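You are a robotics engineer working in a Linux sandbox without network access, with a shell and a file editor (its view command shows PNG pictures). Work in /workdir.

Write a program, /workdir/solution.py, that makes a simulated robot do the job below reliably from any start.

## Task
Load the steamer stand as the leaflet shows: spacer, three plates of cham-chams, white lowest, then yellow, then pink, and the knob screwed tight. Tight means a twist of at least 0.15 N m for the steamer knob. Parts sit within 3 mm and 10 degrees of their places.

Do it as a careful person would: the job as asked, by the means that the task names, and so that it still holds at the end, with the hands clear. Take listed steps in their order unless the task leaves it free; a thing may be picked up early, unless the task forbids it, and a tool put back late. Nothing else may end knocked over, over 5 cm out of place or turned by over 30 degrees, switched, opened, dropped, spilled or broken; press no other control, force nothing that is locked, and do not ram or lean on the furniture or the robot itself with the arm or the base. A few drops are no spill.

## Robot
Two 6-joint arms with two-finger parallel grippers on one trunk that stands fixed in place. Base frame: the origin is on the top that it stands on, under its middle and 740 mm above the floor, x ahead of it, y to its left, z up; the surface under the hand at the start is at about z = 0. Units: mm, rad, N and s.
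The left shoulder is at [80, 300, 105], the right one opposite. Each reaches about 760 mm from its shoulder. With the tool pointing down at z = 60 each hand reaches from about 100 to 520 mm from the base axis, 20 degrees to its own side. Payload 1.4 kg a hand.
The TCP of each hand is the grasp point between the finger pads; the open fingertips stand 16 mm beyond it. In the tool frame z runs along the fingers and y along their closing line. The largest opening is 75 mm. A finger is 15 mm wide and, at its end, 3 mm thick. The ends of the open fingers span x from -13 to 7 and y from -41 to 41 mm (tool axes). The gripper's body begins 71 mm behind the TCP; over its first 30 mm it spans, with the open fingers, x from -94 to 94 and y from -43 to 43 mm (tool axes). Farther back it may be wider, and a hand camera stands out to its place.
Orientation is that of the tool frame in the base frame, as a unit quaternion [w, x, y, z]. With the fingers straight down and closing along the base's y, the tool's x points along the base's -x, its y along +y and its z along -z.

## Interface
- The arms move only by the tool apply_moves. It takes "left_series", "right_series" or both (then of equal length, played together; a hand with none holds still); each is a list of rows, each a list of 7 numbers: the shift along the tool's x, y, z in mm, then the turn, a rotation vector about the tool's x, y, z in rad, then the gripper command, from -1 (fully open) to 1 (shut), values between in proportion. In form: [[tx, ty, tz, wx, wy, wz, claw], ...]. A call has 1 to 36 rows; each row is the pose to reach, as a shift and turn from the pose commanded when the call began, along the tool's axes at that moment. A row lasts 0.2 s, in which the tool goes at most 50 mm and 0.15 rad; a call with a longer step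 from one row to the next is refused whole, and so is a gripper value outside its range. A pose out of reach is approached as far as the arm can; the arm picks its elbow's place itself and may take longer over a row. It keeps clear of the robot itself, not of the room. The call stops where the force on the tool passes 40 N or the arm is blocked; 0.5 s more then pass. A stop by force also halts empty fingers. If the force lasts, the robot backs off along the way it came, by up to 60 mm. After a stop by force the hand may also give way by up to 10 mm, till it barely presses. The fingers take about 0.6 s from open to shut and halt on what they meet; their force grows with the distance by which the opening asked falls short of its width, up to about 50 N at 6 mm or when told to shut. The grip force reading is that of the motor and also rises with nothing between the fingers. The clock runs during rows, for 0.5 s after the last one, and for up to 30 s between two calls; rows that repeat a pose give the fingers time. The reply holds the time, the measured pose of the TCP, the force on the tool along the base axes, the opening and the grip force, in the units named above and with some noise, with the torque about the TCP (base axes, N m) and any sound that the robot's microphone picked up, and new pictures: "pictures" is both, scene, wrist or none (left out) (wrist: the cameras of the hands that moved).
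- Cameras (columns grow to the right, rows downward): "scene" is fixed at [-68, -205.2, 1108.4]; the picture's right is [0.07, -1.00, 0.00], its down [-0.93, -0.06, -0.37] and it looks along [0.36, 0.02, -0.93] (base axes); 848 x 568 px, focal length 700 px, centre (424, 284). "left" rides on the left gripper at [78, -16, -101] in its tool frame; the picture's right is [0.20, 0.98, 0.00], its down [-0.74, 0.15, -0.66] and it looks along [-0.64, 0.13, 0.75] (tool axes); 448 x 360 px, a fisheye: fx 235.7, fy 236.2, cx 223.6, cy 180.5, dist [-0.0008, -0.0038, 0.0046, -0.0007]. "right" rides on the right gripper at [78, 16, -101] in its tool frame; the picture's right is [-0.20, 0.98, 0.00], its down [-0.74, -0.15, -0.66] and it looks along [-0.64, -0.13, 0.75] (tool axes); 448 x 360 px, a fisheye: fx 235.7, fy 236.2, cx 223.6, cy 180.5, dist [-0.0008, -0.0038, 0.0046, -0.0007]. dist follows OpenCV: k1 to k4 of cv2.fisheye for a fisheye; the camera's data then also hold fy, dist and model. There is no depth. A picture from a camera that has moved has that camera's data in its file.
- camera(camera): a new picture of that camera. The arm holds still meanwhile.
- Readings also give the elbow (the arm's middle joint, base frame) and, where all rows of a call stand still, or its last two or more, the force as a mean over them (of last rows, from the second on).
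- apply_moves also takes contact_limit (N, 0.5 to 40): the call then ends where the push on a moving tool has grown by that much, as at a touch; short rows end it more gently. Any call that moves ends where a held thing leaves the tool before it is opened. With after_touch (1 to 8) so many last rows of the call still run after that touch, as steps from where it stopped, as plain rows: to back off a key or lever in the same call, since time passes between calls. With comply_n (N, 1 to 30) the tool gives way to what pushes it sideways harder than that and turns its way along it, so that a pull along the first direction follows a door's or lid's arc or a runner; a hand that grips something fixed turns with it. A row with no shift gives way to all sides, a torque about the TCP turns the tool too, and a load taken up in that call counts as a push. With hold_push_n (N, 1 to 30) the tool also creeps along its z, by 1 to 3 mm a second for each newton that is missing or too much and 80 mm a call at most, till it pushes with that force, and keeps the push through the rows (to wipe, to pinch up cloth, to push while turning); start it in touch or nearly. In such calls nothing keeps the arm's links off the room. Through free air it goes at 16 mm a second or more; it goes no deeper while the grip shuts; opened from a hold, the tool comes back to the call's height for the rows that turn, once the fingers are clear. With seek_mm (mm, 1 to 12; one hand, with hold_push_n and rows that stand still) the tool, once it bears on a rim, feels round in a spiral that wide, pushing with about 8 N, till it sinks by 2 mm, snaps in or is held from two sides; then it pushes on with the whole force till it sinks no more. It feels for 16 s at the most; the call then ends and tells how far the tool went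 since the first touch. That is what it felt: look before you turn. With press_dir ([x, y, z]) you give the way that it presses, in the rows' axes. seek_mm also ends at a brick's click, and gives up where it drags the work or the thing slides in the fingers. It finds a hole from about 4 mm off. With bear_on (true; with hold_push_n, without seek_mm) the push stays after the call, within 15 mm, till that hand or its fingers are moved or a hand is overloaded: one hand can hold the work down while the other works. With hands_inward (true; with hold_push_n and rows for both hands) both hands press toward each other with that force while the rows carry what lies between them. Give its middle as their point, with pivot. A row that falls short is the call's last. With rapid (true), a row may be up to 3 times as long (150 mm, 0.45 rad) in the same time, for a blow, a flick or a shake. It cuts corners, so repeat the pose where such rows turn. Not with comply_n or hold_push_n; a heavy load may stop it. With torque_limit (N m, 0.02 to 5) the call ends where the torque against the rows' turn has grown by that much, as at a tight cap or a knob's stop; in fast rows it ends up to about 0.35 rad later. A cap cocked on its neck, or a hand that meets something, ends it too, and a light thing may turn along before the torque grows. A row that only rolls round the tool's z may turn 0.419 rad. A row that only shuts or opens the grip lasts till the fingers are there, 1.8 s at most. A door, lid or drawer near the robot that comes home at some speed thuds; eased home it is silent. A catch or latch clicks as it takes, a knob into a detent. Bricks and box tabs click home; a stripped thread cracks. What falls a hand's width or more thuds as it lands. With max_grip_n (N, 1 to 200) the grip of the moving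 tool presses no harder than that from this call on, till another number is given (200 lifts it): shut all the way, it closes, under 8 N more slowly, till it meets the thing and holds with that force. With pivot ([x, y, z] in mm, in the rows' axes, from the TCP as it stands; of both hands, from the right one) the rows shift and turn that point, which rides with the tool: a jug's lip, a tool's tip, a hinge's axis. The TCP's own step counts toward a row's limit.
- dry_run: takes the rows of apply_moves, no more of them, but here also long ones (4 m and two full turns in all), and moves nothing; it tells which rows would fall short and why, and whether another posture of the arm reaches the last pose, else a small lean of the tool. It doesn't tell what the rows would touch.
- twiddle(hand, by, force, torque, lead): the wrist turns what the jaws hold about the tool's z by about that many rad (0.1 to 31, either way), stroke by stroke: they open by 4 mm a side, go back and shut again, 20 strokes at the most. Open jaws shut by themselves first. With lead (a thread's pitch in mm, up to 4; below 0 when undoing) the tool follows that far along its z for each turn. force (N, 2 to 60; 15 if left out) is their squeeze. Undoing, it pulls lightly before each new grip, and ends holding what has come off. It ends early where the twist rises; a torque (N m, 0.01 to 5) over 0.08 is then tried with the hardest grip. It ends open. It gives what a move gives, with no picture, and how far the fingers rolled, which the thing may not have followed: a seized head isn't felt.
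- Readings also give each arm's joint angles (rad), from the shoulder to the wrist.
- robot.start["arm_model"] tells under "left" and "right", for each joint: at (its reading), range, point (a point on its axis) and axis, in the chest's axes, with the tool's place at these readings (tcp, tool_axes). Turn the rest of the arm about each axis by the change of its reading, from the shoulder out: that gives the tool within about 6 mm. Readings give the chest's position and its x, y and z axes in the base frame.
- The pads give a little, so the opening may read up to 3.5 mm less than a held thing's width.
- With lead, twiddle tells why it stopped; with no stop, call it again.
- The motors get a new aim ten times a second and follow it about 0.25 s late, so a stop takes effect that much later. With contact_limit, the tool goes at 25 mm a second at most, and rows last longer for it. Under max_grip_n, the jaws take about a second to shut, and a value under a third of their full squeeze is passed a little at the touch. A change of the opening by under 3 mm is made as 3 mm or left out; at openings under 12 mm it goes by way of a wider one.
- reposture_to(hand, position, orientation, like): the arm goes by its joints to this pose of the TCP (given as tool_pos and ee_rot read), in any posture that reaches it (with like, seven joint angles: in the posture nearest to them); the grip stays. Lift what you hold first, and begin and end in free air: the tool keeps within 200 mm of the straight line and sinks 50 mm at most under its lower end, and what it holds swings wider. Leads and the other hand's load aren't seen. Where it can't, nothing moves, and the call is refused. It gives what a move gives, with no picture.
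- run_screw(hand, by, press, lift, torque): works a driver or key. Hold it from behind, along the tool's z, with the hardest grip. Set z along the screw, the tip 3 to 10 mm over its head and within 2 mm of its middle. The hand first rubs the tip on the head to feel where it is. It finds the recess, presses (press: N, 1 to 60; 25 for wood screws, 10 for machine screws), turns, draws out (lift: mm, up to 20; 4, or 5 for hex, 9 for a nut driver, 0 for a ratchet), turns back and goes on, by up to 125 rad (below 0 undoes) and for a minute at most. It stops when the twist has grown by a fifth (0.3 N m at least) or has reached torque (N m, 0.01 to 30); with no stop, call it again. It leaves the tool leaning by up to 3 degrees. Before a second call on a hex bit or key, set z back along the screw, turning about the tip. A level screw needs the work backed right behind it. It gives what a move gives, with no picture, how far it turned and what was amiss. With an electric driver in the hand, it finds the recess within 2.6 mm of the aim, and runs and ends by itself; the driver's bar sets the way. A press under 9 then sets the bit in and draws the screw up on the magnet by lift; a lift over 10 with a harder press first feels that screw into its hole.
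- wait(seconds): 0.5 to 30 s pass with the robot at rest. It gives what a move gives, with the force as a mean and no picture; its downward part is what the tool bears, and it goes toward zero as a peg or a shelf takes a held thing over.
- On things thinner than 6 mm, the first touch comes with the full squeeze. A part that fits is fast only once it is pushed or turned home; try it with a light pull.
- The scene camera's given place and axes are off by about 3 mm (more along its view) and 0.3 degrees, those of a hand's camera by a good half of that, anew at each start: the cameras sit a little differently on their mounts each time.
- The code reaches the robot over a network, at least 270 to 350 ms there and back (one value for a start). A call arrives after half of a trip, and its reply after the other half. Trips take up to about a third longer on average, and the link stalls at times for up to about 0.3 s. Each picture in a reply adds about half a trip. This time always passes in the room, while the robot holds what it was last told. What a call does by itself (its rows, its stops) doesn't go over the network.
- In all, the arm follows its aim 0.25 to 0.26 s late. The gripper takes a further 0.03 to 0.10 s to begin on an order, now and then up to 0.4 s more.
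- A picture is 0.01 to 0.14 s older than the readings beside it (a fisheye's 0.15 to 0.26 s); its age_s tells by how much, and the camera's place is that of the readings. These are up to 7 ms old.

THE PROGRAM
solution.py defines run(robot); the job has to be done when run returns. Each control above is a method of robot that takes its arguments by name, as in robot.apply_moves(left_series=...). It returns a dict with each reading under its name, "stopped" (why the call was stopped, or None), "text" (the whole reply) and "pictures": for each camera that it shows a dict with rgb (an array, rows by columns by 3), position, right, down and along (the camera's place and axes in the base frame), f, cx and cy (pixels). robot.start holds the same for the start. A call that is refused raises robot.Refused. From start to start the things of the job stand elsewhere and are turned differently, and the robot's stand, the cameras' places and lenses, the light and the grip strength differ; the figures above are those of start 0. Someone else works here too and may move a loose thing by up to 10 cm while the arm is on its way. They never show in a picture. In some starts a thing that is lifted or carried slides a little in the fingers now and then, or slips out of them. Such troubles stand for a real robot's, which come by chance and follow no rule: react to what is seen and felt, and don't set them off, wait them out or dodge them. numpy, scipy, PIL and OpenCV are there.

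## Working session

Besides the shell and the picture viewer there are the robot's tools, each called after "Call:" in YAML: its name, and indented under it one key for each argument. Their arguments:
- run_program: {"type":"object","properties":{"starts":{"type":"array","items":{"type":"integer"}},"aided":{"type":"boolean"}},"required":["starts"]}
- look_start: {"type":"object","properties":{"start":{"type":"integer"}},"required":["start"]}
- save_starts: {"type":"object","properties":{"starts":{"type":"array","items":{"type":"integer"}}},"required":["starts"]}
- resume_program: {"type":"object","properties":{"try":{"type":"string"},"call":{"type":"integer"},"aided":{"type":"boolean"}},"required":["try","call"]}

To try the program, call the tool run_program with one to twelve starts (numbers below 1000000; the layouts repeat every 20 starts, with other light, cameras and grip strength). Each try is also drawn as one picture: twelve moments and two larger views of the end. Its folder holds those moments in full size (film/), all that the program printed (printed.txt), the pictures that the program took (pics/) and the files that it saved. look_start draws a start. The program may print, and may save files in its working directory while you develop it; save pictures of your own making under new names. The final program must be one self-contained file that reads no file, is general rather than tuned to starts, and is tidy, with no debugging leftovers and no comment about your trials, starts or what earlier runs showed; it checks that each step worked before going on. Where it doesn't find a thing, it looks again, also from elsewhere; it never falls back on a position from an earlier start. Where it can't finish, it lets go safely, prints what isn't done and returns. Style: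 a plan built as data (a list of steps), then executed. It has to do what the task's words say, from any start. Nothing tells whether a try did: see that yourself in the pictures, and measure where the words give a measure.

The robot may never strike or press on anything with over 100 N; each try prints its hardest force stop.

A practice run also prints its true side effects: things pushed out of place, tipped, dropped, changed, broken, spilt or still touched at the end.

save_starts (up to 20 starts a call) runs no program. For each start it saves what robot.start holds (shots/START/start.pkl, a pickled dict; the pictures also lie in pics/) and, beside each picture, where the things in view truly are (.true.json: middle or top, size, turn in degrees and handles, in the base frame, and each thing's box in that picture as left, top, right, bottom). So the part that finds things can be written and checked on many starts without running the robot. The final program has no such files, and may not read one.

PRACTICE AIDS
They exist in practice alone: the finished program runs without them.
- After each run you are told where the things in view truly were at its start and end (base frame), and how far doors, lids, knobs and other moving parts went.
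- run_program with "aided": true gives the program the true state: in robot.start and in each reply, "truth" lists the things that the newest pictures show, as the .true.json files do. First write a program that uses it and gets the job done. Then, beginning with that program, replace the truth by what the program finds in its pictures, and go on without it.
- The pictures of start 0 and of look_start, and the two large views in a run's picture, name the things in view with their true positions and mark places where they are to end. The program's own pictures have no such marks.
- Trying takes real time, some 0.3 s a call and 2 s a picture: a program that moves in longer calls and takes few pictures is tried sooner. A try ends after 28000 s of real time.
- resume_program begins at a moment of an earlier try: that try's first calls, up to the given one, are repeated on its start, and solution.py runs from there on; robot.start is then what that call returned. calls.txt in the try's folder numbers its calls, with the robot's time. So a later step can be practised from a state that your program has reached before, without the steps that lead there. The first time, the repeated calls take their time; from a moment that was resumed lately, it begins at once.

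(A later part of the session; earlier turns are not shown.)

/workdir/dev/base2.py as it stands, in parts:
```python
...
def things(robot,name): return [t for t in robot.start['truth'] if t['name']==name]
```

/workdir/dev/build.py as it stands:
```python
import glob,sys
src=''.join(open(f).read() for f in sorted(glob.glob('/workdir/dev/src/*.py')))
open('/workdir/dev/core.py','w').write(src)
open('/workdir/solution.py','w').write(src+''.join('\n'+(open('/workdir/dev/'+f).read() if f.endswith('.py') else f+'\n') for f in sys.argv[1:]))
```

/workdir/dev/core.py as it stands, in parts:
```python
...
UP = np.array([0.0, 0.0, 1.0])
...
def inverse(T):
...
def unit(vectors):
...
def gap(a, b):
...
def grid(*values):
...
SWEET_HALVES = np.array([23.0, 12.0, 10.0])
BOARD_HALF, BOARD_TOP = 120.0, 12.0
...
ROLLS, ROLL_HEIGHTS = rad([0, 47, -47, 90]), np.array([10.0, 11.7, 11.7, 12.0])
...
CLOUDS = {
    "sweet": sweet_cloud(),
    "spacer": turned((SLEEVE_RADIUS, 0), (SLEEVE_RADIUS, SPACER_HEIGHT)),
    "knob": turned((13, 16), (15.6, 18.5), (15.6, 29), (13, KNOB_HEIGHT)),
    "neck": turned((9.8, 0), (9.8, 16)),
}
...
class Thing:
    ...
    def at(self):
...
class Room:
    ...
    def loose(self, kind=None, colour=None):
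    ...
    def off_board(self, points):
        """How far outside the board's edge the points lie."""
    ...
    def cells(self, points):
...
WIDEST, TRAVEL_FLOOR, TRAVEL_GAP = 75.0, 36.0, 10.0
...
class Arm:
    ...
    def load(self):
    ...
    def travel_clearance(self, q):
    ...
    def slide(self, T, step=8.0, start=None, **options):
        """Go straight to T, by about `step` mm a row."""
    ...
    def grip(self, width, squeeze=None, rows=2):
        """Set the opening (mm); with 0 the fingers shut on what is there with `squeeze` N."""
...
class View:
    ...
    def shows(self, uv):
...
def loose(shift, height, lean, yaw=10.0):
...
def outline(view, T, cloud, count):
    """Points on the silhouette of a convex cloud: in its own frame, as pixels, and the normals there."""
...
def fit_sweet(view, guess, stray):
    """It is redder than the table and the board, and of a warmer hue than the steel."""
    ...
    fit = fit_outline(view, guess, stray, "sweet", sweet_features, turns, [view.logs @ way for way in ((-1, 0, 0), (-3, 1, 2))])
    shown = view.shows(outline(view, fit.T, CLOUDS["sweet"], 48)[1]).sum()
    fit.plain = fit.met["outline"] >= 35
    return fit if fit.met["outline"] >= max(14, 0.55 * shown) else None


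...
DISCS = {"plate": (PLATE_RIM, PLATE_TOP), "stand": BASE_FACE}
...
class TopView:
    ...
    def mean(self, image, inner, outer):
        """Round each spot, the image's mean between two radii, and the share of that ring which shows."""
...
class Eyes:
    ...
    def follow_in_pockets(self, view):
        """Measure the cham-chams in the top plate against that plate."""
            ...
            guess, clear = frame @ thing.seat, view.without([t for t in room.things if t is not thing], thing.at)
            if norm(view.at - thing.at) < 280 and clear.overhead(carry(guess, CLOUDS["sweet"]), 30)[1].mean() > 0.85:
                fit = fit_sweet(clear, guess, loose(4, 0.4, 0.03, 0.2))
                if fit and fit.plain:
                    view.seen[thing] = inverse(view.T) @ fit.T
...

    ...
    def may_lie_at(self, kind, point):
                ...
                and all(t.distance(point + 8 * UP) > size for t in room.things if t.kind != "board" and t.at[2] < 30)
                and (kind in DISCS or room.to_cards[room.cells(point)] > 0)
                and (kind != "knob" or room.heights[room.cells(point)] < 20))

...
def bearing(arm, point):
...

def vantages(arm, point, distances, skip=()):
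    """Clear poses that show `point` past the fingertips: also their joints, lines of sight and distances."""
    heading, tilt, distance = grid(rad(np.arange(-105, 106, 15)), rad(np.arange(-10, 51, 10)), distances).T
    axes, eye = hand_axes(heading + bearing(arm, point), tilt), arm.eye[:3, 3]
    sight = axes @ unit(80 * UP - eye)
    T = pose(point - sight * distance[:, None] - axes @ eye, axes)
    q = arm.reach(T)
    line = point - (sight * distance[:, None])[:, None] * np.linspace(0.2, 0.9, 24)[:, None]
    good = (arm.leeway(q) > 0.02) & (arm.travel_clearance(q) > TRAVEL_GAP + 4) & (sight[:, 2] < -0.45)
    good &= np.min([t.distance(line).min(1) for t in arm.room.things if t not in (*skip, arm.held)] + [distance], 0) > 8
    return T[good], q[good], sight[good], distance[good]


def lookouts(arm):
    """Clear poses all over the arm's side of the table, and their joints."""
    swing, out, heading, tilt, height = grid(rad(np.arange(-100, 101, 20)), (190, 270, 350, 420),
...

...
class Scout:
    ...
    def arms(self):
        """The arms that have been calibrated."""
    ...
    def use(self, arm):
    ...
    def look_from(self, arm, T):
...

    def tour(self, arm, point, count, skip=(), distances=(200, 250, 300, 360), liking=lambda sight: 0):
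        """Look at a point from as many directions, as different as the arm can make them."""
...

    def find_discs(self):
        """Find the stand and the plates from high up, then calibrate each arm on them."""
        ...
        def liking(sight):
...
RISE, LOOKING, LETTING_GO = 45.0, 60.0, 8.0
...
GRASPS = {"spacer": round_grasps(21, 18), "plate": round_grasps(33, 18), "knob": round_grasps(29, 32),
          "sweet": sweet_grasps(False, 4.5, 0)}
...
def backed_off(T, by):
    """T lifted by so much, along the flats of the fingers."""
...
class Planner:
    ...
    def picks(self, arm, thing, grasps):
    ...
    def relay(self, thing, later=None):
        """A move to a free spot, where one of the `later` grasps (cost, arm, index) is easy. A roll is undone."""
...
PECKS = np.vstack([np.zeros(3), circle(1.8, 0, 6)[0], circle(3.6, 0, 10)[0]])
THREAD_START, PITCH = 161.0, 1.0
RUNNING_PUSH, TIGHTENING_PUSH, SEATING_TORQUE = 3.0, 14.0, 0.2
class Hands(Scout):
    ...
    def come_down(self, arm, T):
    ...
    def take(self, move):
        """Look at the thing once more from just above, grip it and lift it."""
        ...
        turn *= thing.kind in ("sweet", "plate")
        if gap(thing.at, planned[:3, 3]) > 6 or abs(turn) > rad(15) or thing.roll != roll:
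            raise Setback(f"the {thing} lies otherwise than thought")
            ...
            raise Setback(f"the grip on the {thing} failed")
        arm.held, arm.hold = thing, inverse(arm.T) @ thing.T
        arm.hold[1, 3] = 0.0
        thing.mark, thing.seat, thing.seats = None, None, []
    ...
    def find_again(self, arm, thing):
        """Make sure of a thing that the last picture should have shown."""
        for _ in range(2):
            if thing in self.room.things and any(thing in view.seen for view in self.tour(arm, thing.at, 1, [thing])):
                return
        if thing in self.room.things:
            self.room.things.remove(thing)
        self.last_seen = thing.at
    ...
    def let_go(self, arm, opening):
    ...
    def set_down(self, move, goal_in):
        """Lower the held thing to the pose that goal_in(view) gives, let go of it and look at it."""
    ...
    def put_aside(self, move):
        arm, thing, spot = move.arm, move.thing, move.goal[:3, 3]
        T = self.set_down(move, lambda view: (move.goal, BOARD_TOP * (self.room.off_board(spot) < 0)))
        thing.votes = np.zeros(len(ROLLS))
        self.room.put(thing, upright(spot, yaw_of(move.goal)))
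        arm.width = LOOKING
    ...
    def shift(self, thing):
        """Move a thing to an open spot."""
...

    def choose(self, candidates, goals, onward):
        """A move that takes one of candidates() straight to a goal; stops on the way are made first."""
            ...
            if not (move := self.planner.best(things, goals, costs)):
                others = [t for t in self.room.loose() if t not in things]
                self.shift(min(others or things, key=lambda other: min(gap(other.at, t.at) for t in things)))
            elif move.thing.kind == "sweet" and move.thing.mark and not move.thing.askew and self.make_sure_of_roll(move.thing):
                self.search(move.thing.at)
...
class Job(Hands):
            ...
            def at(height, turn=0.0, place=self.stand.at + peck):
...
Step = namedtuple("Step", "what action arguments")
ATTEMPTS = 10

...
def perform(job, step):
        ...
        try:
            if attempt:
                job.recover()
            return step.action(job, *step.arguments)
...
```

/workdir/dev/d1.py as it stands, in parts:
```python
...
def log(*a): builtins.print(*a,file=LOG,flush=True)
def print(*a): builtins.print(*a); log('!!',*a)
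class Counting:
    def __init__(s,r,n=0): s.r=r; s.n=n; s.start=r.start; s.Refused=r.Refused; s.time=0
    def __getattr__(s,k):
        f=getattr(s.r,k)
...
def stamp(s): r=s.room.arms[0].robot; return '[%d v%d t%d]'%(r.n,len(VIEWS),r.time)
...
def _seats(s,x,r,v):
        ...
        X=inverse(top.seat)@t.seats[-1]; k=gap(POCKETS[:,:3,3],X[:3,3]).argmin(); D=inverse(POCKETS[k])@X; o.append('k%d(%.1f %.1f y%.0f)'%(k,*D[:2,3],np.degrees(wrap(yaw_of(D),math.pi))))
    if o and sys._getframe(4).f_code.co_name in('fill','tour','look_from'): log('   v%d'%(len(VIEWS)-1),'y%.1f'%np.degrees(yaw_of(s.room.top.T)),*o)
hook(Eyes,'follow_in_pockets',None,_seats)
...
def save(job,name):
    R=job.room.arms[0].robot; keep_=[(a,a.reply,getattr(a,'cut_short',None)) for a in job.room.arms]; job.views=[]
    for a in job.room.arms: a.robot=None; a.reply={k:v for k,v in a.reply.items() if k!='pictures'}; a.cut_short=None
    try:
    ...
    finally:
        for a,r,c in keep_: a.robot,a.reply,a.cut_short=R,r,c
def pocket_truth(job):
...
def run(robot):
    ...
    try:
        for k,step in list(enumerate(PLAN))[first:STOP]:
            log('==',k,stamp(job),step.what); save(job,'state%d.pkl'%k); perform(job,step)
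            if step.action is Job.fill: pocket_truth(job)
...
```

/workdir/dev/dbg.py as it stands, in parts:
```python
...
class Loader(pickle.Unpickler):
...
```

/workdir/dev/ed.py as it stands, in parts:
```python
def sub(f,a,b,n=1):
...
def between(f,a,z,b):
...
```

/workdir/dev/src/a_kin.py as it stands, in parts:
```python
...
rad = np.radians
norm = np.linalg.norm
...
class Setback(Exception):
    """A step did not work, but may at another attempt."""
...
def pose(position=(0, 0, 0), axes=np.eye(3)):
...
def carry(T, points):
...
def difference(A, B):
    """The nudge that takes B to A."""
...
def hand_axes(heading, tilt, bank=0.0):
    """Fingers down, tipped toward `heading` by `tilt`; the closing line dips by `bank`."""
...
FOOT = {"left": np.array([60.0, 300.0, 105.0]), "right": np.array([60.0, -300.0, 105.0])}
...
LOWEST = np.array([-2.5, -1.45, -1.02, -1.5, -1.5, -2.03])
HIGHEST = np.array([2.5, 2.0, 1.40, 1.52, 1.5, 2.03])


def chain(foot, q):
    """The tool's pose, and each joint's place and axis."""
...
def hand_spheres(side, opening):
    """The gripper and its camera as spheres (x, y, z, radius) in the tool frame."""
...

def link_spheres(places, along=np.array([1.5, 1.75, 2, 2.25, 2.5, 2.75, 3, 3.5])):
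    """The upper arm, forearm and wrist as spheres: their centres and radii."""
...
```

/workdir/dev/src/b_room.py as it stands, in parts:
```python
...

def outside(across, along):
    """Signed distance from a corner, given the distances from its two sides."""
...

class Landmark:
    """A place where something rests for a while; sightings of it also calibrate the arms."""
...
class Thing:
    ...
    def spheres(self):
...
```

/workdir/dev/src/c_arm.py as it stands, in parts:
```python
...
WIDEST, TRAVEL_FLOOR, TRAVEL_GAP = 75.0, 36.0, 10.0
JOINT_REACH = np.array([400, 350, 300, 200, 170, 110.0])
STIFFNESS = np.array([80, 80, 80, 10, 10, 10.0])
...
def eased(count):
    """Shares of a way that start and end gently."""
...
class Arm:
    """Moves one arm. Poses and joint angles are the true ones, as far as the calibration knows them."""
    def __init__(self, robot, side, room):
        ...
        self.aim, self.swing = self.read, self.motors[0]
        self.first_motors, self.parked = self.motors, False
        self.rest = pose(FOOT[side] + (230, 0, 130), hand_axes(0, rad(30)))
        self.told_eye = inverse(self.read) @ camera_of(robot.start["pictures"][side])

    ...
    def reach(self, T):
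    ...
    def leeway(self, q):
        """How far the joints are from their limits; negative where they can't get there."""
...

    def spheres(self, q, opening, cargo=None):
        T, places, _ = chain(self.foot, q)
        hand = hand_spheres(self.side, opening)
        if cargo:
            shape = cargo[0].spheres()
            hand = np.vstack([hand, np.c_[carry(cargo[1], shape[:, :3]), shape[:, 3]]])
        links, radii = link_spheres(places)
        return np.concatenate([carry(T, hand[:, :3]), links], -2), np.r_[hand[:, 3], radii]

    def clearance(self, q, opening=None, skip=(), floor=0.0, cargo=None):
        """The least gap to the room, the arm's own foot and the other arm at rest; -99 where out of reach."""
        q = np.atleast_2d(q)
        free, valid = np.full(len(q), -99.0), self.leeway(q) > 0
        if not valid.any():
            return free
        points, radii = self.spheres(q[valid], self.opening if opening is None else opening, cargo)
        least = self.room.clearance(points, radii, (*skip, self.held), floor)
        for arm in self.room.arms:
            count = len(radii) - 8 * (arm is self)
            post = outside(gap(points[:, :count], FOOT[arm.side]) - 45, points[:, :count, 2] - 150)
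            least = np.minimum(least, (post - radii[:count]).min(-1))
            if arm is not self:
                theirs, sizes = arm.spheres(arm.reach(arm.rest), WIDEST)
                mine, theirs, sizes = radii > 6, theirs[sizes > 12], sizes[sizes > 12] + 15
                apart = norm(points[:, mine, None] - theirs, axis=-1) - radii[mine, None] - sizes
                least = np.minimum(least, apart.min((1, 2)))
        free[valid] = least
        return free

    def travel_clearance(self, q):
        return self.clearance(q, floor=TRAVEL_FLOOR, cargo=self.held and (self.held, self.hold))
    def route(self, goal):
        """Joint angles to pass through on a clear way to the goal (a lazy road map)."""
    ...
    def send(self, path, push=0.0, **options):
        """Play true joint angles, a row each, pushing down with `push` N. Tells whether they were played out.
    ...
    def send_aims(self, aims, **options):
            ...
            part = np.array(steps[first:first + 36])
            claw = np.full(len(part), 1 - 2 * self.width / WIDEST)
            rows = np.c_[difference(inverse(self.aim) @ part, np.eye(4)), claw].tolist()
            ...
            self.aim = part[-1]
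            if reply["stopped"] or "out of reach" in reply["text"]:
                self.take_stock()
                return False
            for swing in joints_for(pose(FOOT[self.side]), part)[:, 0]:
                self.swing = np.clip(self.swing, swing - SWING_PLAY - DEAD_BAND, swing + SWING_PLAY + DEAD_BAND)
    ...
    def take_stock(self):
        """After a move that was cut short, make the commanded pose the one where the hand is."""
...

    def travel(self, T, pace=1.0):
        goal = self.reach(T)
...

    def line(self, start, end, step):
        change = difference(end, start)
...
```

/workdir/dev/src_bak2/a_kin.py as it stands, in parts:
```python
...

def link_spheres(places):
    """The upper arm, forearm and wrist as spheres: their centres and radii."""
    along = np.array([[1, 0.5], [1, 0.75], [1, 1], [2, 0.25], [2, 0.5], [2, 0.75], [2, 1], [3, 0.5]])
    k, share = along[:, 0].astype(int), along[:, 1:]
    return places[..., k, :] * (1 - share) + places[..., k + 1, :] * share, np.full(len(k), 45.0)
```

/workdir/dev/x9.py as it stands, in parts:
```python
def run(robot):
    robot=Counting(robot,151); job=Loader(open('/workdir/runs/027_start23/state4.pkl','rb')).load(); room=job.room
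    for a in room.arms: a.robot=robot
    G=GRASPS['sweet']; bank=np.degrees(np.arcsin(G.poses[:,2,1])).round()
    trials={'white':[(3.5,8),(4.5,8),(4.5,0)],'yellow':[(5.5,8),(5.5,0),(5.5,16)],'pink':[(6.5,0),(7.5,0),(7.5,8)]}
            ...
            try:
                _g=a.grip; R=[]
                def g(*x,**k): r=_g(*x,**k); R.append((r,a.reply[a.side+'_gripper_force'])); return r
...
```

```bash
cd /workdir/dev; cp -r src src_bak5; cat ed.py; cat > e6.py <<'E'
from ed import *
f='src/c_arm.py'
sub(f,"""JOINT_REACH = np""","""FOLDED = rad([0, -38, -5, 78, 0, 0])
JOINT_REACH = np""")
sub(f,"""        self.first_motors, self.parked = self.motors, False
        self.rest = pose(FOOT[side] + (230, 0, 130), hand_axes(0, rad(30)))
""","""        self.first_motors, self.parked, self.barred = self.motors, False, []
""")
between(f,"    def spheres(self, q, opening, cargo=None):","    def travel_clearance",'''    def spheres(self, q, opening, cargo=None):
        T, places, _ = chain(self.foot, q)
        hand = hand_spheres(self.side, opening)
        if cargo:
            shape = cargo[0].spheres()
            hand = np.vstack([hand, np.c_[carry(cargo[1], shape[:, :3]), shape[:, 3]]])
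        links, radii = link_spheres(places)
        return np.concatenate([carry(T, hand[:, :3]), links], -2), np.r_[hand[:, 3], radii], places

    def clearance(self, q, opening=None, skip=(), floor=0.0, cargo=None):
        """The least gap to the room, -99 where out of reach. The robot keeps clear of itself by a wide
        margin, so gaps to its own parts count a quarter, as do those to postures that it has refused."""
        q = np.atleast_2d(q)
        free, valid = np.full(len(q), -99.0), self.leeway(q) > 0
        if not valid.any():
            return free
        points, radii, places = self.spheres(q[valid], self.opening if opening is None else opening, cargo)
        hand, other = slice(-len(ALONG_THE_ARM)), next(arm for arm in self.room.arms if arm is not self)
        own = [from_segment(points[:, hand], places[:, 1:2], places[:, 2:3]) - radii[hand] - 34,
               from_foot(points[:, hand], self.side) - radii[hand], from_foot(points, other.side) - radii]
        theirs, sizes, _ = other.spheres(FOLDED, WIDEST)
        own += [norm(points[:, radii > 12] - centre, axis=-1) - radii[radii > 12] - size - 15
                for centre, size in zip(theirs, sizes) if size > 16]
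        own += [norm((q[valid, None] - refused) * JOINT_REACH, axis=-1) - 30 for refused in self.barred]
        free[valid] = np.minimum(self.room.clearance(points, radii, (*skip, self.held), floor),
                                 np.hstack(own).min(1) / 4)
        return free

''')
sub(f,"claw = np.full(len(part), 1 - 2 * self.width / WIDEST)","claw = np.full(len(part), max(1 - 2 * self.width / WIDEST, -1))")
sub(f,"""            if reply["stopped"] or "out of reach" in reply["text"]:
                self.take_stock()
""","""            if reply["stopped"] or "out of reach" in reply["text"]:
                self.take_stock()
                self.barred += [self.q] * (not reply["stopped"])
""")
between(f,"    def travel(self, T, pace=1.0):","    def line(",'''    def travel(self, T):
        self.travel_to(self.reach(T))

    def travel_to(self, goal):
        """Go to these joint angles; where the robot refuses one way, by another."""
        for _ in range(4):
            if self.leeway(goal) < 0 or any(norm((goal - q) * JOINT_REACH) < 30 for q in self.barred):
                raise Setback(f"a pose is out of the {self.side} arm's reach")
            way, path, refusals = self.route(goal), [], len(self.barred)
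            for a, b in zip(way, way[1:]):
                tools = chain(self.foot, a + np.linspace(0, 1, 9)[:, None] * (b - a))[0]
                steps = norm(difference(tools[1:], tools[:-1]).reshape(-1, 2, 3), axis=2) / (27, 0.082)
                path += list(a + eased(2 + int(8 * steps.max()))[:, None] * (b - a))
            if self.send(path):
                return
            if len(self.barred) == refusals:
                break
        raise Setback(f"the {self.side} arm was held up on its way")

    def park(self):
        if not self.parked:
            self.travel_to(FOLDED)
            self.parked = True

''')
f='src/a_kin.py'
between(f,"def link_spheres(","ZZZZ" ,"") if False else None
s=open(f).read(); i=s.index("def link_spheres(")
s=s[:i]+'''def link_spheres(places):
    """The upper arm, forearm and wrist as spheres: their centres and radii."""
    k, share = ALONG_THE_ARM.astype(int), ALONG_THE_ARM[:, None] % 1
    return places[..., k, :] * (1 - share) + places[..., k + 1, :] * share, np.full(len(k), 45.0)


def outside(across, along):
    """Signed distance from a corner, given the distances from its two sides."""
    return np.hypot(np.maximum(across, 0), np.maximum(along, 0)) + np.minimum(np.maximum(across, along), 0)


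def from_segment(points, a, b):
    share = np.clip(((points - a) * (b - a)).sum(-1) / ((b - a)**2).sum(-1), 0, 1)
    return norm(points - a - share[..., None] * (b - a), axis=-1)


def from_foot(points, side):
    """The distance from an arm's post and from the plate that it stands on."""
    x, y, z = np.moveaxis(np.abs(points - FOOT[side] * (1, 1, 0)), -1, 0)
    return np.minimum(outside(np.hypot(x, y) - 45, z - 150), outside(outside(x - 36, y - 100), z - 20))
'''
s=s.replace("HIGHEST = np.array([2.5, 2.0, 1.40, 1.52, 1.5, 2.03])\n","HIGHEST = np.array([2.5, 2.0, 1.40, 1.52, 1.5, 2.03])\nALONG_THE_ARM = np.array([1.5, 1.75, 2, 2.25, 2.5, 2.75, 3, 3.5])\n")
open(f,'w').write(s)
between('src/b_room.py',"def outside(across","class Landmark","")
E
python3 e6.py; grep -n "pace\|\.rest" src/*.py; python3 vm.py ../runs/027_start20 72 1 2.5 0.8 0,100,160,330
```

```text
def sub(f,a,b,n=1):
    s=open('/workdir/dev/src/'+f).read(); assert s.count(a)>=1,(f,a); assert n==0 or s.count(a)==1,('many',f,a); open('/workdir/dev/src/'+f,'w').write(s.replace(a,b))
def between(f,a,z,b):
    s=open('/workdir/dev/src/'+f).read(); i=s.index(a); j=s.index(z,i) if z else len(s); open('/workdir/dev/src/'+f,'w').write(s[:i]+b+s[j:])
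src/a_kin.py:175:        for x in np.linspace(back, front, 2 + int((front - back) / max(1.8 * r, 5))):
src/b_room.py:19:    "spacer": [(SLEEVE_RADIUS, 0, SPACER_HEIGHT)],
src/b_room.py:32:    along, around = grid(np.linspace(-QUARTER, QUARTER, 29), np.arange(28) * math.pi / 14).T
src/b_room.py:39:    "spacer": turned((SLEEVE_RADIUS, 0), (SLEEVE_RADIUS, SPACER_HEIGHT)),
src/b_room.py:110:                for a in np.linspace(0, 2 * math.pi, int(out / 2.5), endpoint=False)]
src/b_room.py:147:        return SPACER_SEAT + SPACER_HEIGHT * len(self.stacked("spacer")) + HUB_HEIGHT * len(self.stacked("plate"))
src/c_arm.py:43:        self.rest = pose(FOOT[side] + (230, 0, 130), hand_axes(0, rad(30)))
src/c_arm.py:123:                theirs, sizes = arm.spheres(arm.reach(arm.rest), WIDEST)
src/c_arm.py:155:                        t = np.linspace(0, 1, 2 + int(lengths[a, b] / 12))
src/c_arm.py:219:    def travel(self, T, pace=1.0):
src/c_arm.py:225:            tools = chain(self.foot, a + np.linspace(0, 1, 9)[:, None] * (b - a))[0]
src/c_arm.py:227:            path += list(a + eased(2 + int(8 * steps.max() / pace))[:, None] * (b - a))
src/c_arm.py:233:            self.travel(self.rest)
src/d_view.py:49:        share = np.linspace(0, 1, 8)[:, None, None, None]
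src/e_parts.py:13:    return (fourfold(grid([half], np.linspace(-half, half, count) * share, [height])),
src/e_parts.py:79:    """Features for the rod's axis above the spacer: where three of its edges show best, however it is turned."""
src/e_parts.py:81:    share, offsets = np.linspace(0, 1, 36), np.arange(-width - 7, width + 7.01, 0.125)
src/e_parts.py:116:    rod = view.project(carry(fit.T, np.outer(np.linspace(50, ROD_TOP, 20), UP)))
src/e_parts.py:127:def spacer_features(view, T, width):
src/e_parts.py:130:            "side": silhouette(view, T, CLOUDS["spacer"], 24, view.logs, width, 0.04)}
src/e_parts.py:133:def fit_spacer(view, guess, stray):
src/e_parts.py:140:    fit = Fit(T, spacer_features, view, (2, 1.5, 1.5), guess, np.r_[stray[:5], 0.3])
src/e_parts.py:205:FITS = {"plate": fit_plate, "stand": fit_stand, "spacer": fit_spacer, "knob": fit_knob, "sweet": fit_sweet}
src/f_find.py:6:WANTED = {("stand", None): 1, ("plate", None): 3, ("spacer", None): 1, ("knob", None): 1} | {
src/f_find.py:178:        for kind in sorted({kind for kind, _ in self.missing()}, key=("plate", "stand", "sweet", "spacer", "knob").index):
src/g_survey.py:16:    line = point - (sight * distance[:, None])[:, None] * np.linspace(0.2, 0.9, 24)[:, None]
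src/h_choose.py:29:GRASPS = {"spacer": round_grasps(21, 18), "plate": round_grasps(33, 18), "knob": round_grasps(29, 32),
src/h_choose.py:64:    turns = np.linspace(-most, most, 41)
src/i_job.py:5:SQUEEZE = {"sweet": 3.5, "spacer": 30, "plate": 200, "knob": 30}
src/i_job.py:6:IN_HAND = {"sweet": loose(2, 2, 0.15, 0.2), "spacer": loose(1, 2, 0.04), "plate": loose(4, 4, 0.1), "knob": loose(1, 2, 0.04)}
src/i_job.py:212:        """Slide a spacer or plate down the square rod, turning it until its bore fits."""
src/z_run.py:9:        Step("put the spacer on the stand", Job.thread, ("spacer", 1)),
src/z_run.py:10:        Step("clear the space round the stand", Job.make_room, ())]Traceback (most recent call last):
  File "/workdir/dev/e6.py", line 3, in <module>
    sub(f,"""JOINT_REACH = np""","""FOLDED = rad([0, -38, -5, 78, 0, 0])
    ~~~^^^^^^^^^^^^^^^^^^^^^^^^^^^^^^^^^^^^^^^^^^^^^^^^^^^^^^^^^^^^^^^^^
    JOINT_REACH = np""")
    ^^^^^^^^^^^^^^^^^^^^
  File "/workdir/dev/ed.py", line 2, in sub
    s=open('/workdir/dev/src/'+f).read(); assert s.count(a)>=1,(f,a); assert n==0 or s.count(a)==1,('many',f,a); open('/workdir/dev/src/'+f,'w').write(s.replace(a,b))
      ~~~~^^^^^^^^^^^^^^^^^^^^^^^
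FileNotFoundError: [Errno 2] No such file or directory: '/workdir/dev/src/src/c_arm.py'
```

View /workdir/start0/pics/000_scene.png

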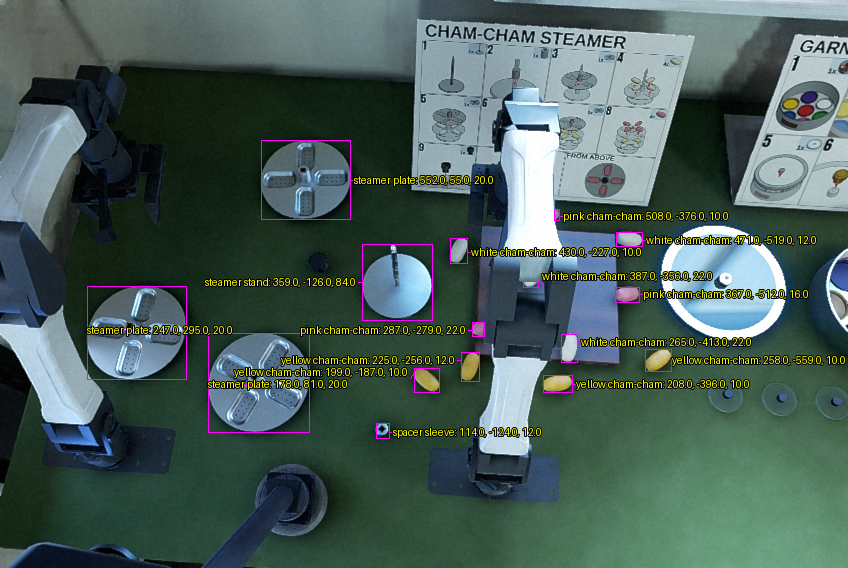

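```bash
cd /workdir/dev; sed -i "s#^f='src/c_arm.py'#f='c_arm.py'#; s#between('src/b_room.py'#between('b_room.py'#; /ZZZZ/d" e6.py; python3 e6.py; python3 - <<'E'
s=open('/workdir/dev/d1.py').read()
s=s.replace("def print(*a): builtins.print(*a); log('!!',*a)","""JOB=[]
def print(*a):
    builtins.print(*a); log('!!',JOB and stamp(JOB[0]),*a)
    if JOB: save(JOB[0],'fail%d.pkl'%JOB[0].room.arms[0].robot.n)""")
s=s.replace("""    try:
        for k,step""","""    JOB.append(job)
    for a in job.room.arms: a.barred=getattr(a,'barred',[])
    try:
        for k,step""")
s=s.replace("job.views=[]\n","views=getattr(job,'views',[]); job.views=[]\n").replace("        for a,r,c in keep_: a.robot","        job.views=views\n        for a,r,c in keep_: a.robot")
open('/workdir/dev/d1.py','w').write(s)
s=open('/workdir/dev/x9.py').read()
s=s.replace("a.robot=robot\n","a.robot=robot; a.barred=[]; a.parked=False\n").replace("_g=a.grip; R=[]","_g=functools.partial(Arm.grip,a); R=[]")
open('/workdir/dev/x9.py','w').write(s)
E
python3 build.py dbg.py d1.py x9.py
```

```text
(no output)
```

Call:
resume_program:
  try: "027_start23"
  call: 151
  aided: true

```text
start 23: the program ran to its end; ended at 693 s after 173 calls; force stops 0; side effects: none; picture: runs/030_start23/film.png
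truly, at the start (base frame, mm): steamer stand middle [406.0, 89.0, 84.0], turned -91.0 degrees; spacer sleeve middle [348.0, -40.0, 12.0], turned 124.0 degrees; steamer plate middle [330.0, 280.0, 20.0], turned -86.0 degrees; white cham-cham middle [269.0, -16.0, 10.0], turned -64.0 degrees; white cham-cham middle [194.0, -185.0, 10.0], turned -60.0 degrees; white cham-cham middle [429.0, -77.0, 22.0], turned 52.0 degrees; white cham-cham middle [407.0, -331.0, 12.0], turned -87.0 degrees; steamer plate middle [356.0, 497.0, 20.0], turned 50.0 degrees; yellow cham-cham middle [503.0, -77.0, 10.0], turned -32.0 degrees; yellow cham-cham middle [283.0, -217.0, 22.0], turned 93.0 degrees; yellow cham-cham middle [193.0, -28.0, 10.0], turned 177.0 degrees; yellow cham-cham middle [151.0, -97.0, 10.0], turned 55.0 degrees; steamer plate middle [613.0, 262.0, 20.0], turned 103.0 degrees; pink cham-cham middle [359.0, -138.0, 22.0], turned 85.0 degrees; pink cham-cham middle [347.0, -200.0, 22.0], turned 153.0 degrees; pink cham-cham middle [497.0, -172.0, 17.0], turned 6.0 degrees
truly, at the end (base frame, mm): steamer stand middle [406.0, 89.0, 84.0], turned -91.0 degrees; steamer plate middle [330.0, 280.0, 20.0], turned -86.0 degrees; white cham-cham middle [259.0, 1.0, 10.0], turned -45.0 degrees; white cham-cham middle [207.0, -182.0, 10.0], turned 0.0 degrees; white cham-cham middle [429.0, -77.0, 22.0], turned 52.0 degrees; white cham-cham middle [407.0, -331.0, 12.0], turned -87.0 degrees; steamer plate middle [406.0, 89.0, 55.0], turned 97.0 degrees; yellow cham-cham middle [415.0, -155.0, 22.0], turned -75.0 degrees; yellow cham-cham middle [206.0, -260.0, 10.0], turned -105.0 degrees; yellow cham-cham middle [193.0, -28.0, 10.0], turned 177.0 degrees; yellow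 cham-cham middle [151.0, -98.0, 10.0], turned 56.0 degrees; steamer plate middle [613.0, 262.0, 20.0], turned 103.0 degrees; pink cham-cham middle [359.0, -138.0, 22.0], turned 84.0 degrees; pink cham-cham middle [415.0, -234.0, 22.0], turned -60.0 degrees; pink cham-cham middle [497.0, -172.0, 17.0], turned 6.0 degrees; pink cham-cham middle [336.0, -260.0, 22.0], turned -180.0 degrees
white 3.5 8 a pose is out of the right arm's reach
white 4.5 8 a pose is out of the left arm's reach
yellow 5.5 8 a pose is out of the right arm's reach
yellow 5.5 0 right [(23.8, 5.7), (23.8, 5.6), (23.8, 5.5), (23.8, 5.8), (23.8, 5.7)]
yellow 5.5 16 right [(24.7, 5.0), (24.7, 4.9), (24.7, 4.7), (24.7, 5.2), (24.7, 4.8)]
pink 6.5 0 a pose is out of the right arm's reach
pink 7.5 0 a pose is out of the right arm's reach
pink 7.5 8 right [(24.2, 5.8), (24.2, 6.6), (24.2, 6.1), (24.2, 6.2), (24.2, 6.5)]
```

```bash
cd /workdir/dev; cat > x9.py <<'E'
def run(robot):
    robot=Counting(robot,151); job=Loader(open('/workdir/runs/027_start23/state4.pkl','rb')).load(); room=job.room
    for a in room.arms: a.robot=robot; a.barred=[]; a.parked=False
    G=GRASPS['sweet']; bank=np.degrees(np.arcsin(G.poses[:,2,1])).round()
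    trials={'white':[(3.5,8),(5,8)],'yellow':[(5,0),(6,0),(7,0)],'pink':[(9,0),(14,0)]}
    for c,L in trials.items():
        for t,(f,b) in zip([t for t in room.loose('sweet',c) if not t.askew],L):
            a=room.arms[1]; cost=job.planner.picks(a,t,G)+100*(np.abs(bank)!=b); R=[]
            T=t.T@G.poses[cost.argmin()]; job.use(a); a.width=LOOKING; job.look_from(a,backed_off(T,RISE)); T=t.T@G.poses[cost.argmin()]
            a.grip(34); job.come_down(a,T)
            for i in range(7):
                a.grip(0,f,9); R.append('%.1f/%.1f'%(a.opening,a.reply[a.side+'_gripper_force'])); a.grip(33+i*.4,200,3)
            a.slide(backed_off(T,RISE)); builtins.print(c,t.at.round(),f,b,*R)
E
python3 build.py dbg.py d1.py x9.py
```

```text
(no output)
```

Call:
resume_program:
  try: "027_start23"
  call: 151
  aided: true

```text
start 23: the program ran to its end; ended at 728 s after 152 calls; force stops 0; side effects: none; picture: runs/031_start23/film.png
truly, at the start (base frame, mm): steamer stand middle [406.0, 89.0, 84.0], turned -91.0 degrees; spacer sleeve middle [348.0, -40.0, 12.0], turned 124.0 degrees; steamer plate middle [330.0, 280.0, 20.0], turned -86.0 degrees; white cham-cham middle [269.0, -16.0, 10.0], turned -64.0 degrees; white cham-cham middle [194.0, -185.0, 10.0], turned -60.0 degrees; white cham-cham middle [429.0, -77.0, 22.0], turned 52.0 degrees; white cham-cham middle [407.0, -331.0, 12.0], turned -87.0 degrees; steamer plate middle [356.0, 497.0, 20.0], turned 50.0 degrees; yellow cham-cham middle [503.0, -77.0, 10.0], turned -32.0 degrees; yellow cham-cham middle [283.0, -217.0, 22.0], turned 93.0 degrees; yellow cham-cham middle [193.0, -28.0, 10.0], turned 177.0 degrees; yellow cham-cham middle [151.0, -97.0, 10.0], turned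 55.0 degrees; steamer plate middle [613.0, 262.0, 20.0], turned 103.0 degrees; pink cham-cham middle [359.0, -138.0, 22.0], turned 85.0 degrees; pink cham-cham middle [347.0, -200.0, 22.0], turned 153.0 degrees; pink cham-cham middle [497.0, -172.0, 17.0], turned 6.0 degrees
truly, at the end (base frame, mm): steamer stand middle [406.0, 89.0, 84.0], turned -91.0 degrees; steamer plate middle [330.0, 280.0, 20.0], turned -86.0 degrees; white cham-cham middle [269.0, -16.0, 10.0], turned -64.0 degrees; white cham-cham middle [193.0, -185.0, 10.0], turned -60.0 degrees; white cham-cham middle [429.0, -77.0, 22.0], turned 52.0 degrees; white cham-cham middle [407.0, -332.0, 11.0], turned -87.0 degrees; steamer plate middle [406.0, 89.0, 55.0], turned 97.0 degrees; yellow cham-cham middle [414.0, -156.0, 22.0], turned -76.0 degrees; yellow cham-cham middle [281.0, -217.0, 22.0], turned 94.0 degrees; yellow cham-cham middle [193.0, -28.0, 10.0], turned 177.0 degrees; yellow cham-cham middle [150.0, -97.0, 10.0], turned 56.0 degrees; steamer plate middle [613.0, 262.0, 20.0], turned 103.0 degrees; pink cham-cham middle [359.0, -138.0, 22.0], turned 85.0 degrees; pink cham-cham middle [347.0, -200.0, 22.0], turned 153.0 degrees; pink cham-cham middle [497.0, -172.0, 17.0], turned 5.0 degrees; pink cham-cham middle [345.0, -277.0, 22.0], turned 158.0 degrees
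white [ 195. -185.   10.] 3.5 8 24.4/2.4 24.3/3.6 24.3/5.2 24.2/6.1 24.2/6.8 24.2/6.4 24.2/6.0
white [269. -16.  10.] 5 8 24.2/6.2 24.2/6.9 24.2/5.3 24.2/6.2 24.2/6.2 24.2/6.0 24.2/5.8
yellow [ 283. -218.   22.] 5 0 23.8/6.6 23.8/5.3 23.8/6.3 23.8/6.2 23.8/6.2 23.8/5.8 23.8/5.4
yellow [152. -97.  10.] 6 0 23.7/5.9 23.7/6.1 23.7/10.1 23.7/5.7 23.7/9.4 23.8/5.7 23.7/9.6
yellow [ 415. -156.   22.] 7 0 23.7/6.4 23.8/5.5 23.7/6.9 23.7/6.3 23.7/5.8 23.7/9.1 23.7/9.9
pink [ 346. -277.   22.] 9 0 23.7/10.6 23.8/6.2 23.7/9.6 23.7/10.4 23.8/6.2 23.7/10.3 23.7/10.7
pink [ 348. -200.   22.] 14 0 23.7/10.1 23.5/13.6 23.7/10.9 23.7/10.6 23.5/14.7 23.5/14.2 23.5/13.5
```

```bash
cd /workdir/dev
cat > e7.py <<'E'
from ed import *
f='i_job.py'
sub(f,'"sweet": 3.5,','"sweet": 4.4,')
sub(f,"or abs(turn) > rad(15) or thing.roll != roll:","or abs(turn) > rad(15) or (thing.roll != roll and thing.roll_is_sure):")
sub(f,"""        arm.held, arm.hold = thing, inverse(arm.T) @ thing.T
""","""        if thing.kind == "sweet" and move.width == 2 * SWEET_HALVES[1] and not move.relay and opening < FLAT_WIDTH:
            thing.votes[0] = thing.votes.max() - 50
            self.let_go(arm, move.opening)
            raise Setback(f"the {thing} lies on its side")
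        arm.held, arm.hold = thing, inverse(arm.T) @ thing.T
""")
sub(f,"THREAD_START, PITCH =","FLAT_WIDTH = 23.1\nTHREAD_START, PITCH =")
between(f,"        for _ in range(2):\n            if thing in self.room.things and any","        if thing in self.room.things:\n            self.room.things.remove","""        for view in self.tour(arm, thing.at, 3, [thing], until=lambda view: thing in view.seen or thing not in self.room.things):
            if thing in view.seen:
                return
""")
sub(f,"""        T = self.set_down(move, lambda view: (move.goal, BOARD_TOP * (self.room.off_board(spot) < 0)))
        thing.votes = np.zeros(len(ROLLS))
""","""        lies_flat = FLAT_WIDTH < arm.opening < 30
        T = self.set_down(move, lambda view: (move.goal, BOARD_TOP * (self.room.off_board(spot) < 0)))
        thing.votes = 25.0 * (ROLLS == 0) * lies_flat
""")
sub(f,"""                others = [t for t in self.room.loose() if t not in things]
                self.shift(min(others or things, key=lambda other: min(gap(other.at, t.at) for t in things)))
""","""                self.free_up(things)
""")
sub(f,"""    def choose(self,""",'''    def free_up(self, things):
        """Move a neighbour away from things that cannot be taken. Without one, they may have been mistaken."""
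        for thing in things:
            for other in sorted(self.room.loose(), key=lambda other: other.distance(thing.at[None])[0]):
                if other is not thing and other.distance(thing.at[None])[0] < 60 and (move := self.planner.relay(other)):
                    self.take(move)
                    return self.put_aside(move)
        self.room.things.remove(things[0])
        raise Setback(f"no way to take hold of the {things[0]}")

    def choose(self,''')
f='g_survey.py'
between(f,"def vantages(","def lookouts",'''def vantages(arm, point, distances, skip=()):
    """Clear poses that show `point` past the fingertips: also their joints, lines of sight and how good they are."""
    heading, tilt, distance = grid(rad(np.arange(-105, 106, 15)), rad(np.arange(-10, 51, 10)), distances).T
    axes, eye = hand_axes(heading + bearing(arm, point), tilt), arm.eye[:3, 3]
    sight = axes @ unit(80 * UP - eye)
    T = pose(point - sight * distance[:, None] - axes @ eye, axes)
    q = arm.reach(T)
    line = point - (sight * distance[:, None])[:, None] * np.linspace(0.2, 0.9, 24)[:, None]
    past = np.min([t.distance(line).min(1) for t in arm.room.things if t not in (*skip, arm.held)] + [0 * distance + 25], 0)
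    good = (arm.leeway(q) > 0.02) & (arm.travel_clearance(q) > TRAVEL_GAP + 4) & (sight[:, 2] < -0.45) & (past > 8)
    worth = past / 25 - distance / 500 - 3 * np.maximum(sight[:, 2] + 0.7, 0)
    return T[good], q[good], sight[good], worth[good]


''')
between(f,"    def tour(","    def find_discs",'''    def tour(self, arm, point, count, skip=(), distances=(200, 250, 300, 360), liking=None, until=None):
        """Look at a point from as many directions, as different as the arm can make them."""
        T, q, sight, worth = vantages(arm, point, distances, skip)
        worth, novelty, views = worth + (liking(sight) if liking else 0), np.full(len(T), 9.0), []
        for _ in range(min(count, len(T))):
            k = (worth + novelty - norm((q - arm.q) * JOINT_REACH, axis=1) / 3000).argmax()
            novelty = np.minimum(novelty, norm(sight - sight[k], axis=1) + 0.15 * norm(q - q[k], axis=1))
            try:
                views.append(self.look_from(arm, T[k]))
            except Setback:
                worth[k] = -99
            if until and views and until(views[-1]):
                break
        return views

''')
f='f_find.py'
sub(f,"""[1].mean() > 0.85:
                fit = fit_sweet(clear, guess, loose(4, 0.4, 0.03, 0.2))
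                if fit and fit.plain:""","""[1].mean() > 0.7:
                fit = fit_sweet(clear, guess, loose(4, 0.4, 0.03, 0.2))
                if fit and fit.met["outline"] >= 28 and fit.share > 0.72:""")
sub(f,"""(kind != "knob" or room.heights[room.cells(point)] < 20))""","""(kind in DISCS or room.heights[room.cells(point)] < 25))""")
sub(f,"""                and (kind in DISCS or room.to_cards[room.cells(point)] > 0)
                and (kind in DISCS or room.heights[room.cells(point)] < 25))""","""                and (kind in DISCS or (room.to_cards[room.cells(point)] > 0 and room.heights[room.cells(point)] < 25)))""")
f='e_parts.py'
sub(f,"""    shown = view.shows(outline(view, fit.T, CLOUDS["sweet"], 48)[1]).sum()
    fit.plain = fit.met["outline"] >= 35
    return fit if fit.met["outline"] >= max(14, 0.55 * shown) else None""","""    fit.share = fit.met["outline"] / max(view.shows(outline(view, fit.T, CLOUDS["sweet"], 48)[1]).sum(), 25)
    fit.plain = fit.met["outline"] >= 35
    return fit if fit.share >= 0.55 else None""")
sub('z_run.py',"ATTEMPTS = 10","ATTEMPTS = 15")
sub('z_run.py',"""        try:
            if attempt:""","""        try:
            if attempt:""")
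E
python3 e7.py; python3 - <<'E'
s=open('/workdir/dev/d1.py').read()
s=s.replace("if o and sys._getframe(4).f_code.co_name in('fill','tour','look_from'): log(","if o and any(sys._getframe(k).f_code.co_name=='find_again' or sys._getframe(4).f_code.co_name=='fill' for k in (5,6,7)): log(")
open('/workdir/dev/d1.py','w').write(s)
E
python3 build.py dbg.py d1.py; python3 -c "
exec(open('/workdir/dev/core.py').read())"
```

```text
(no output)
```

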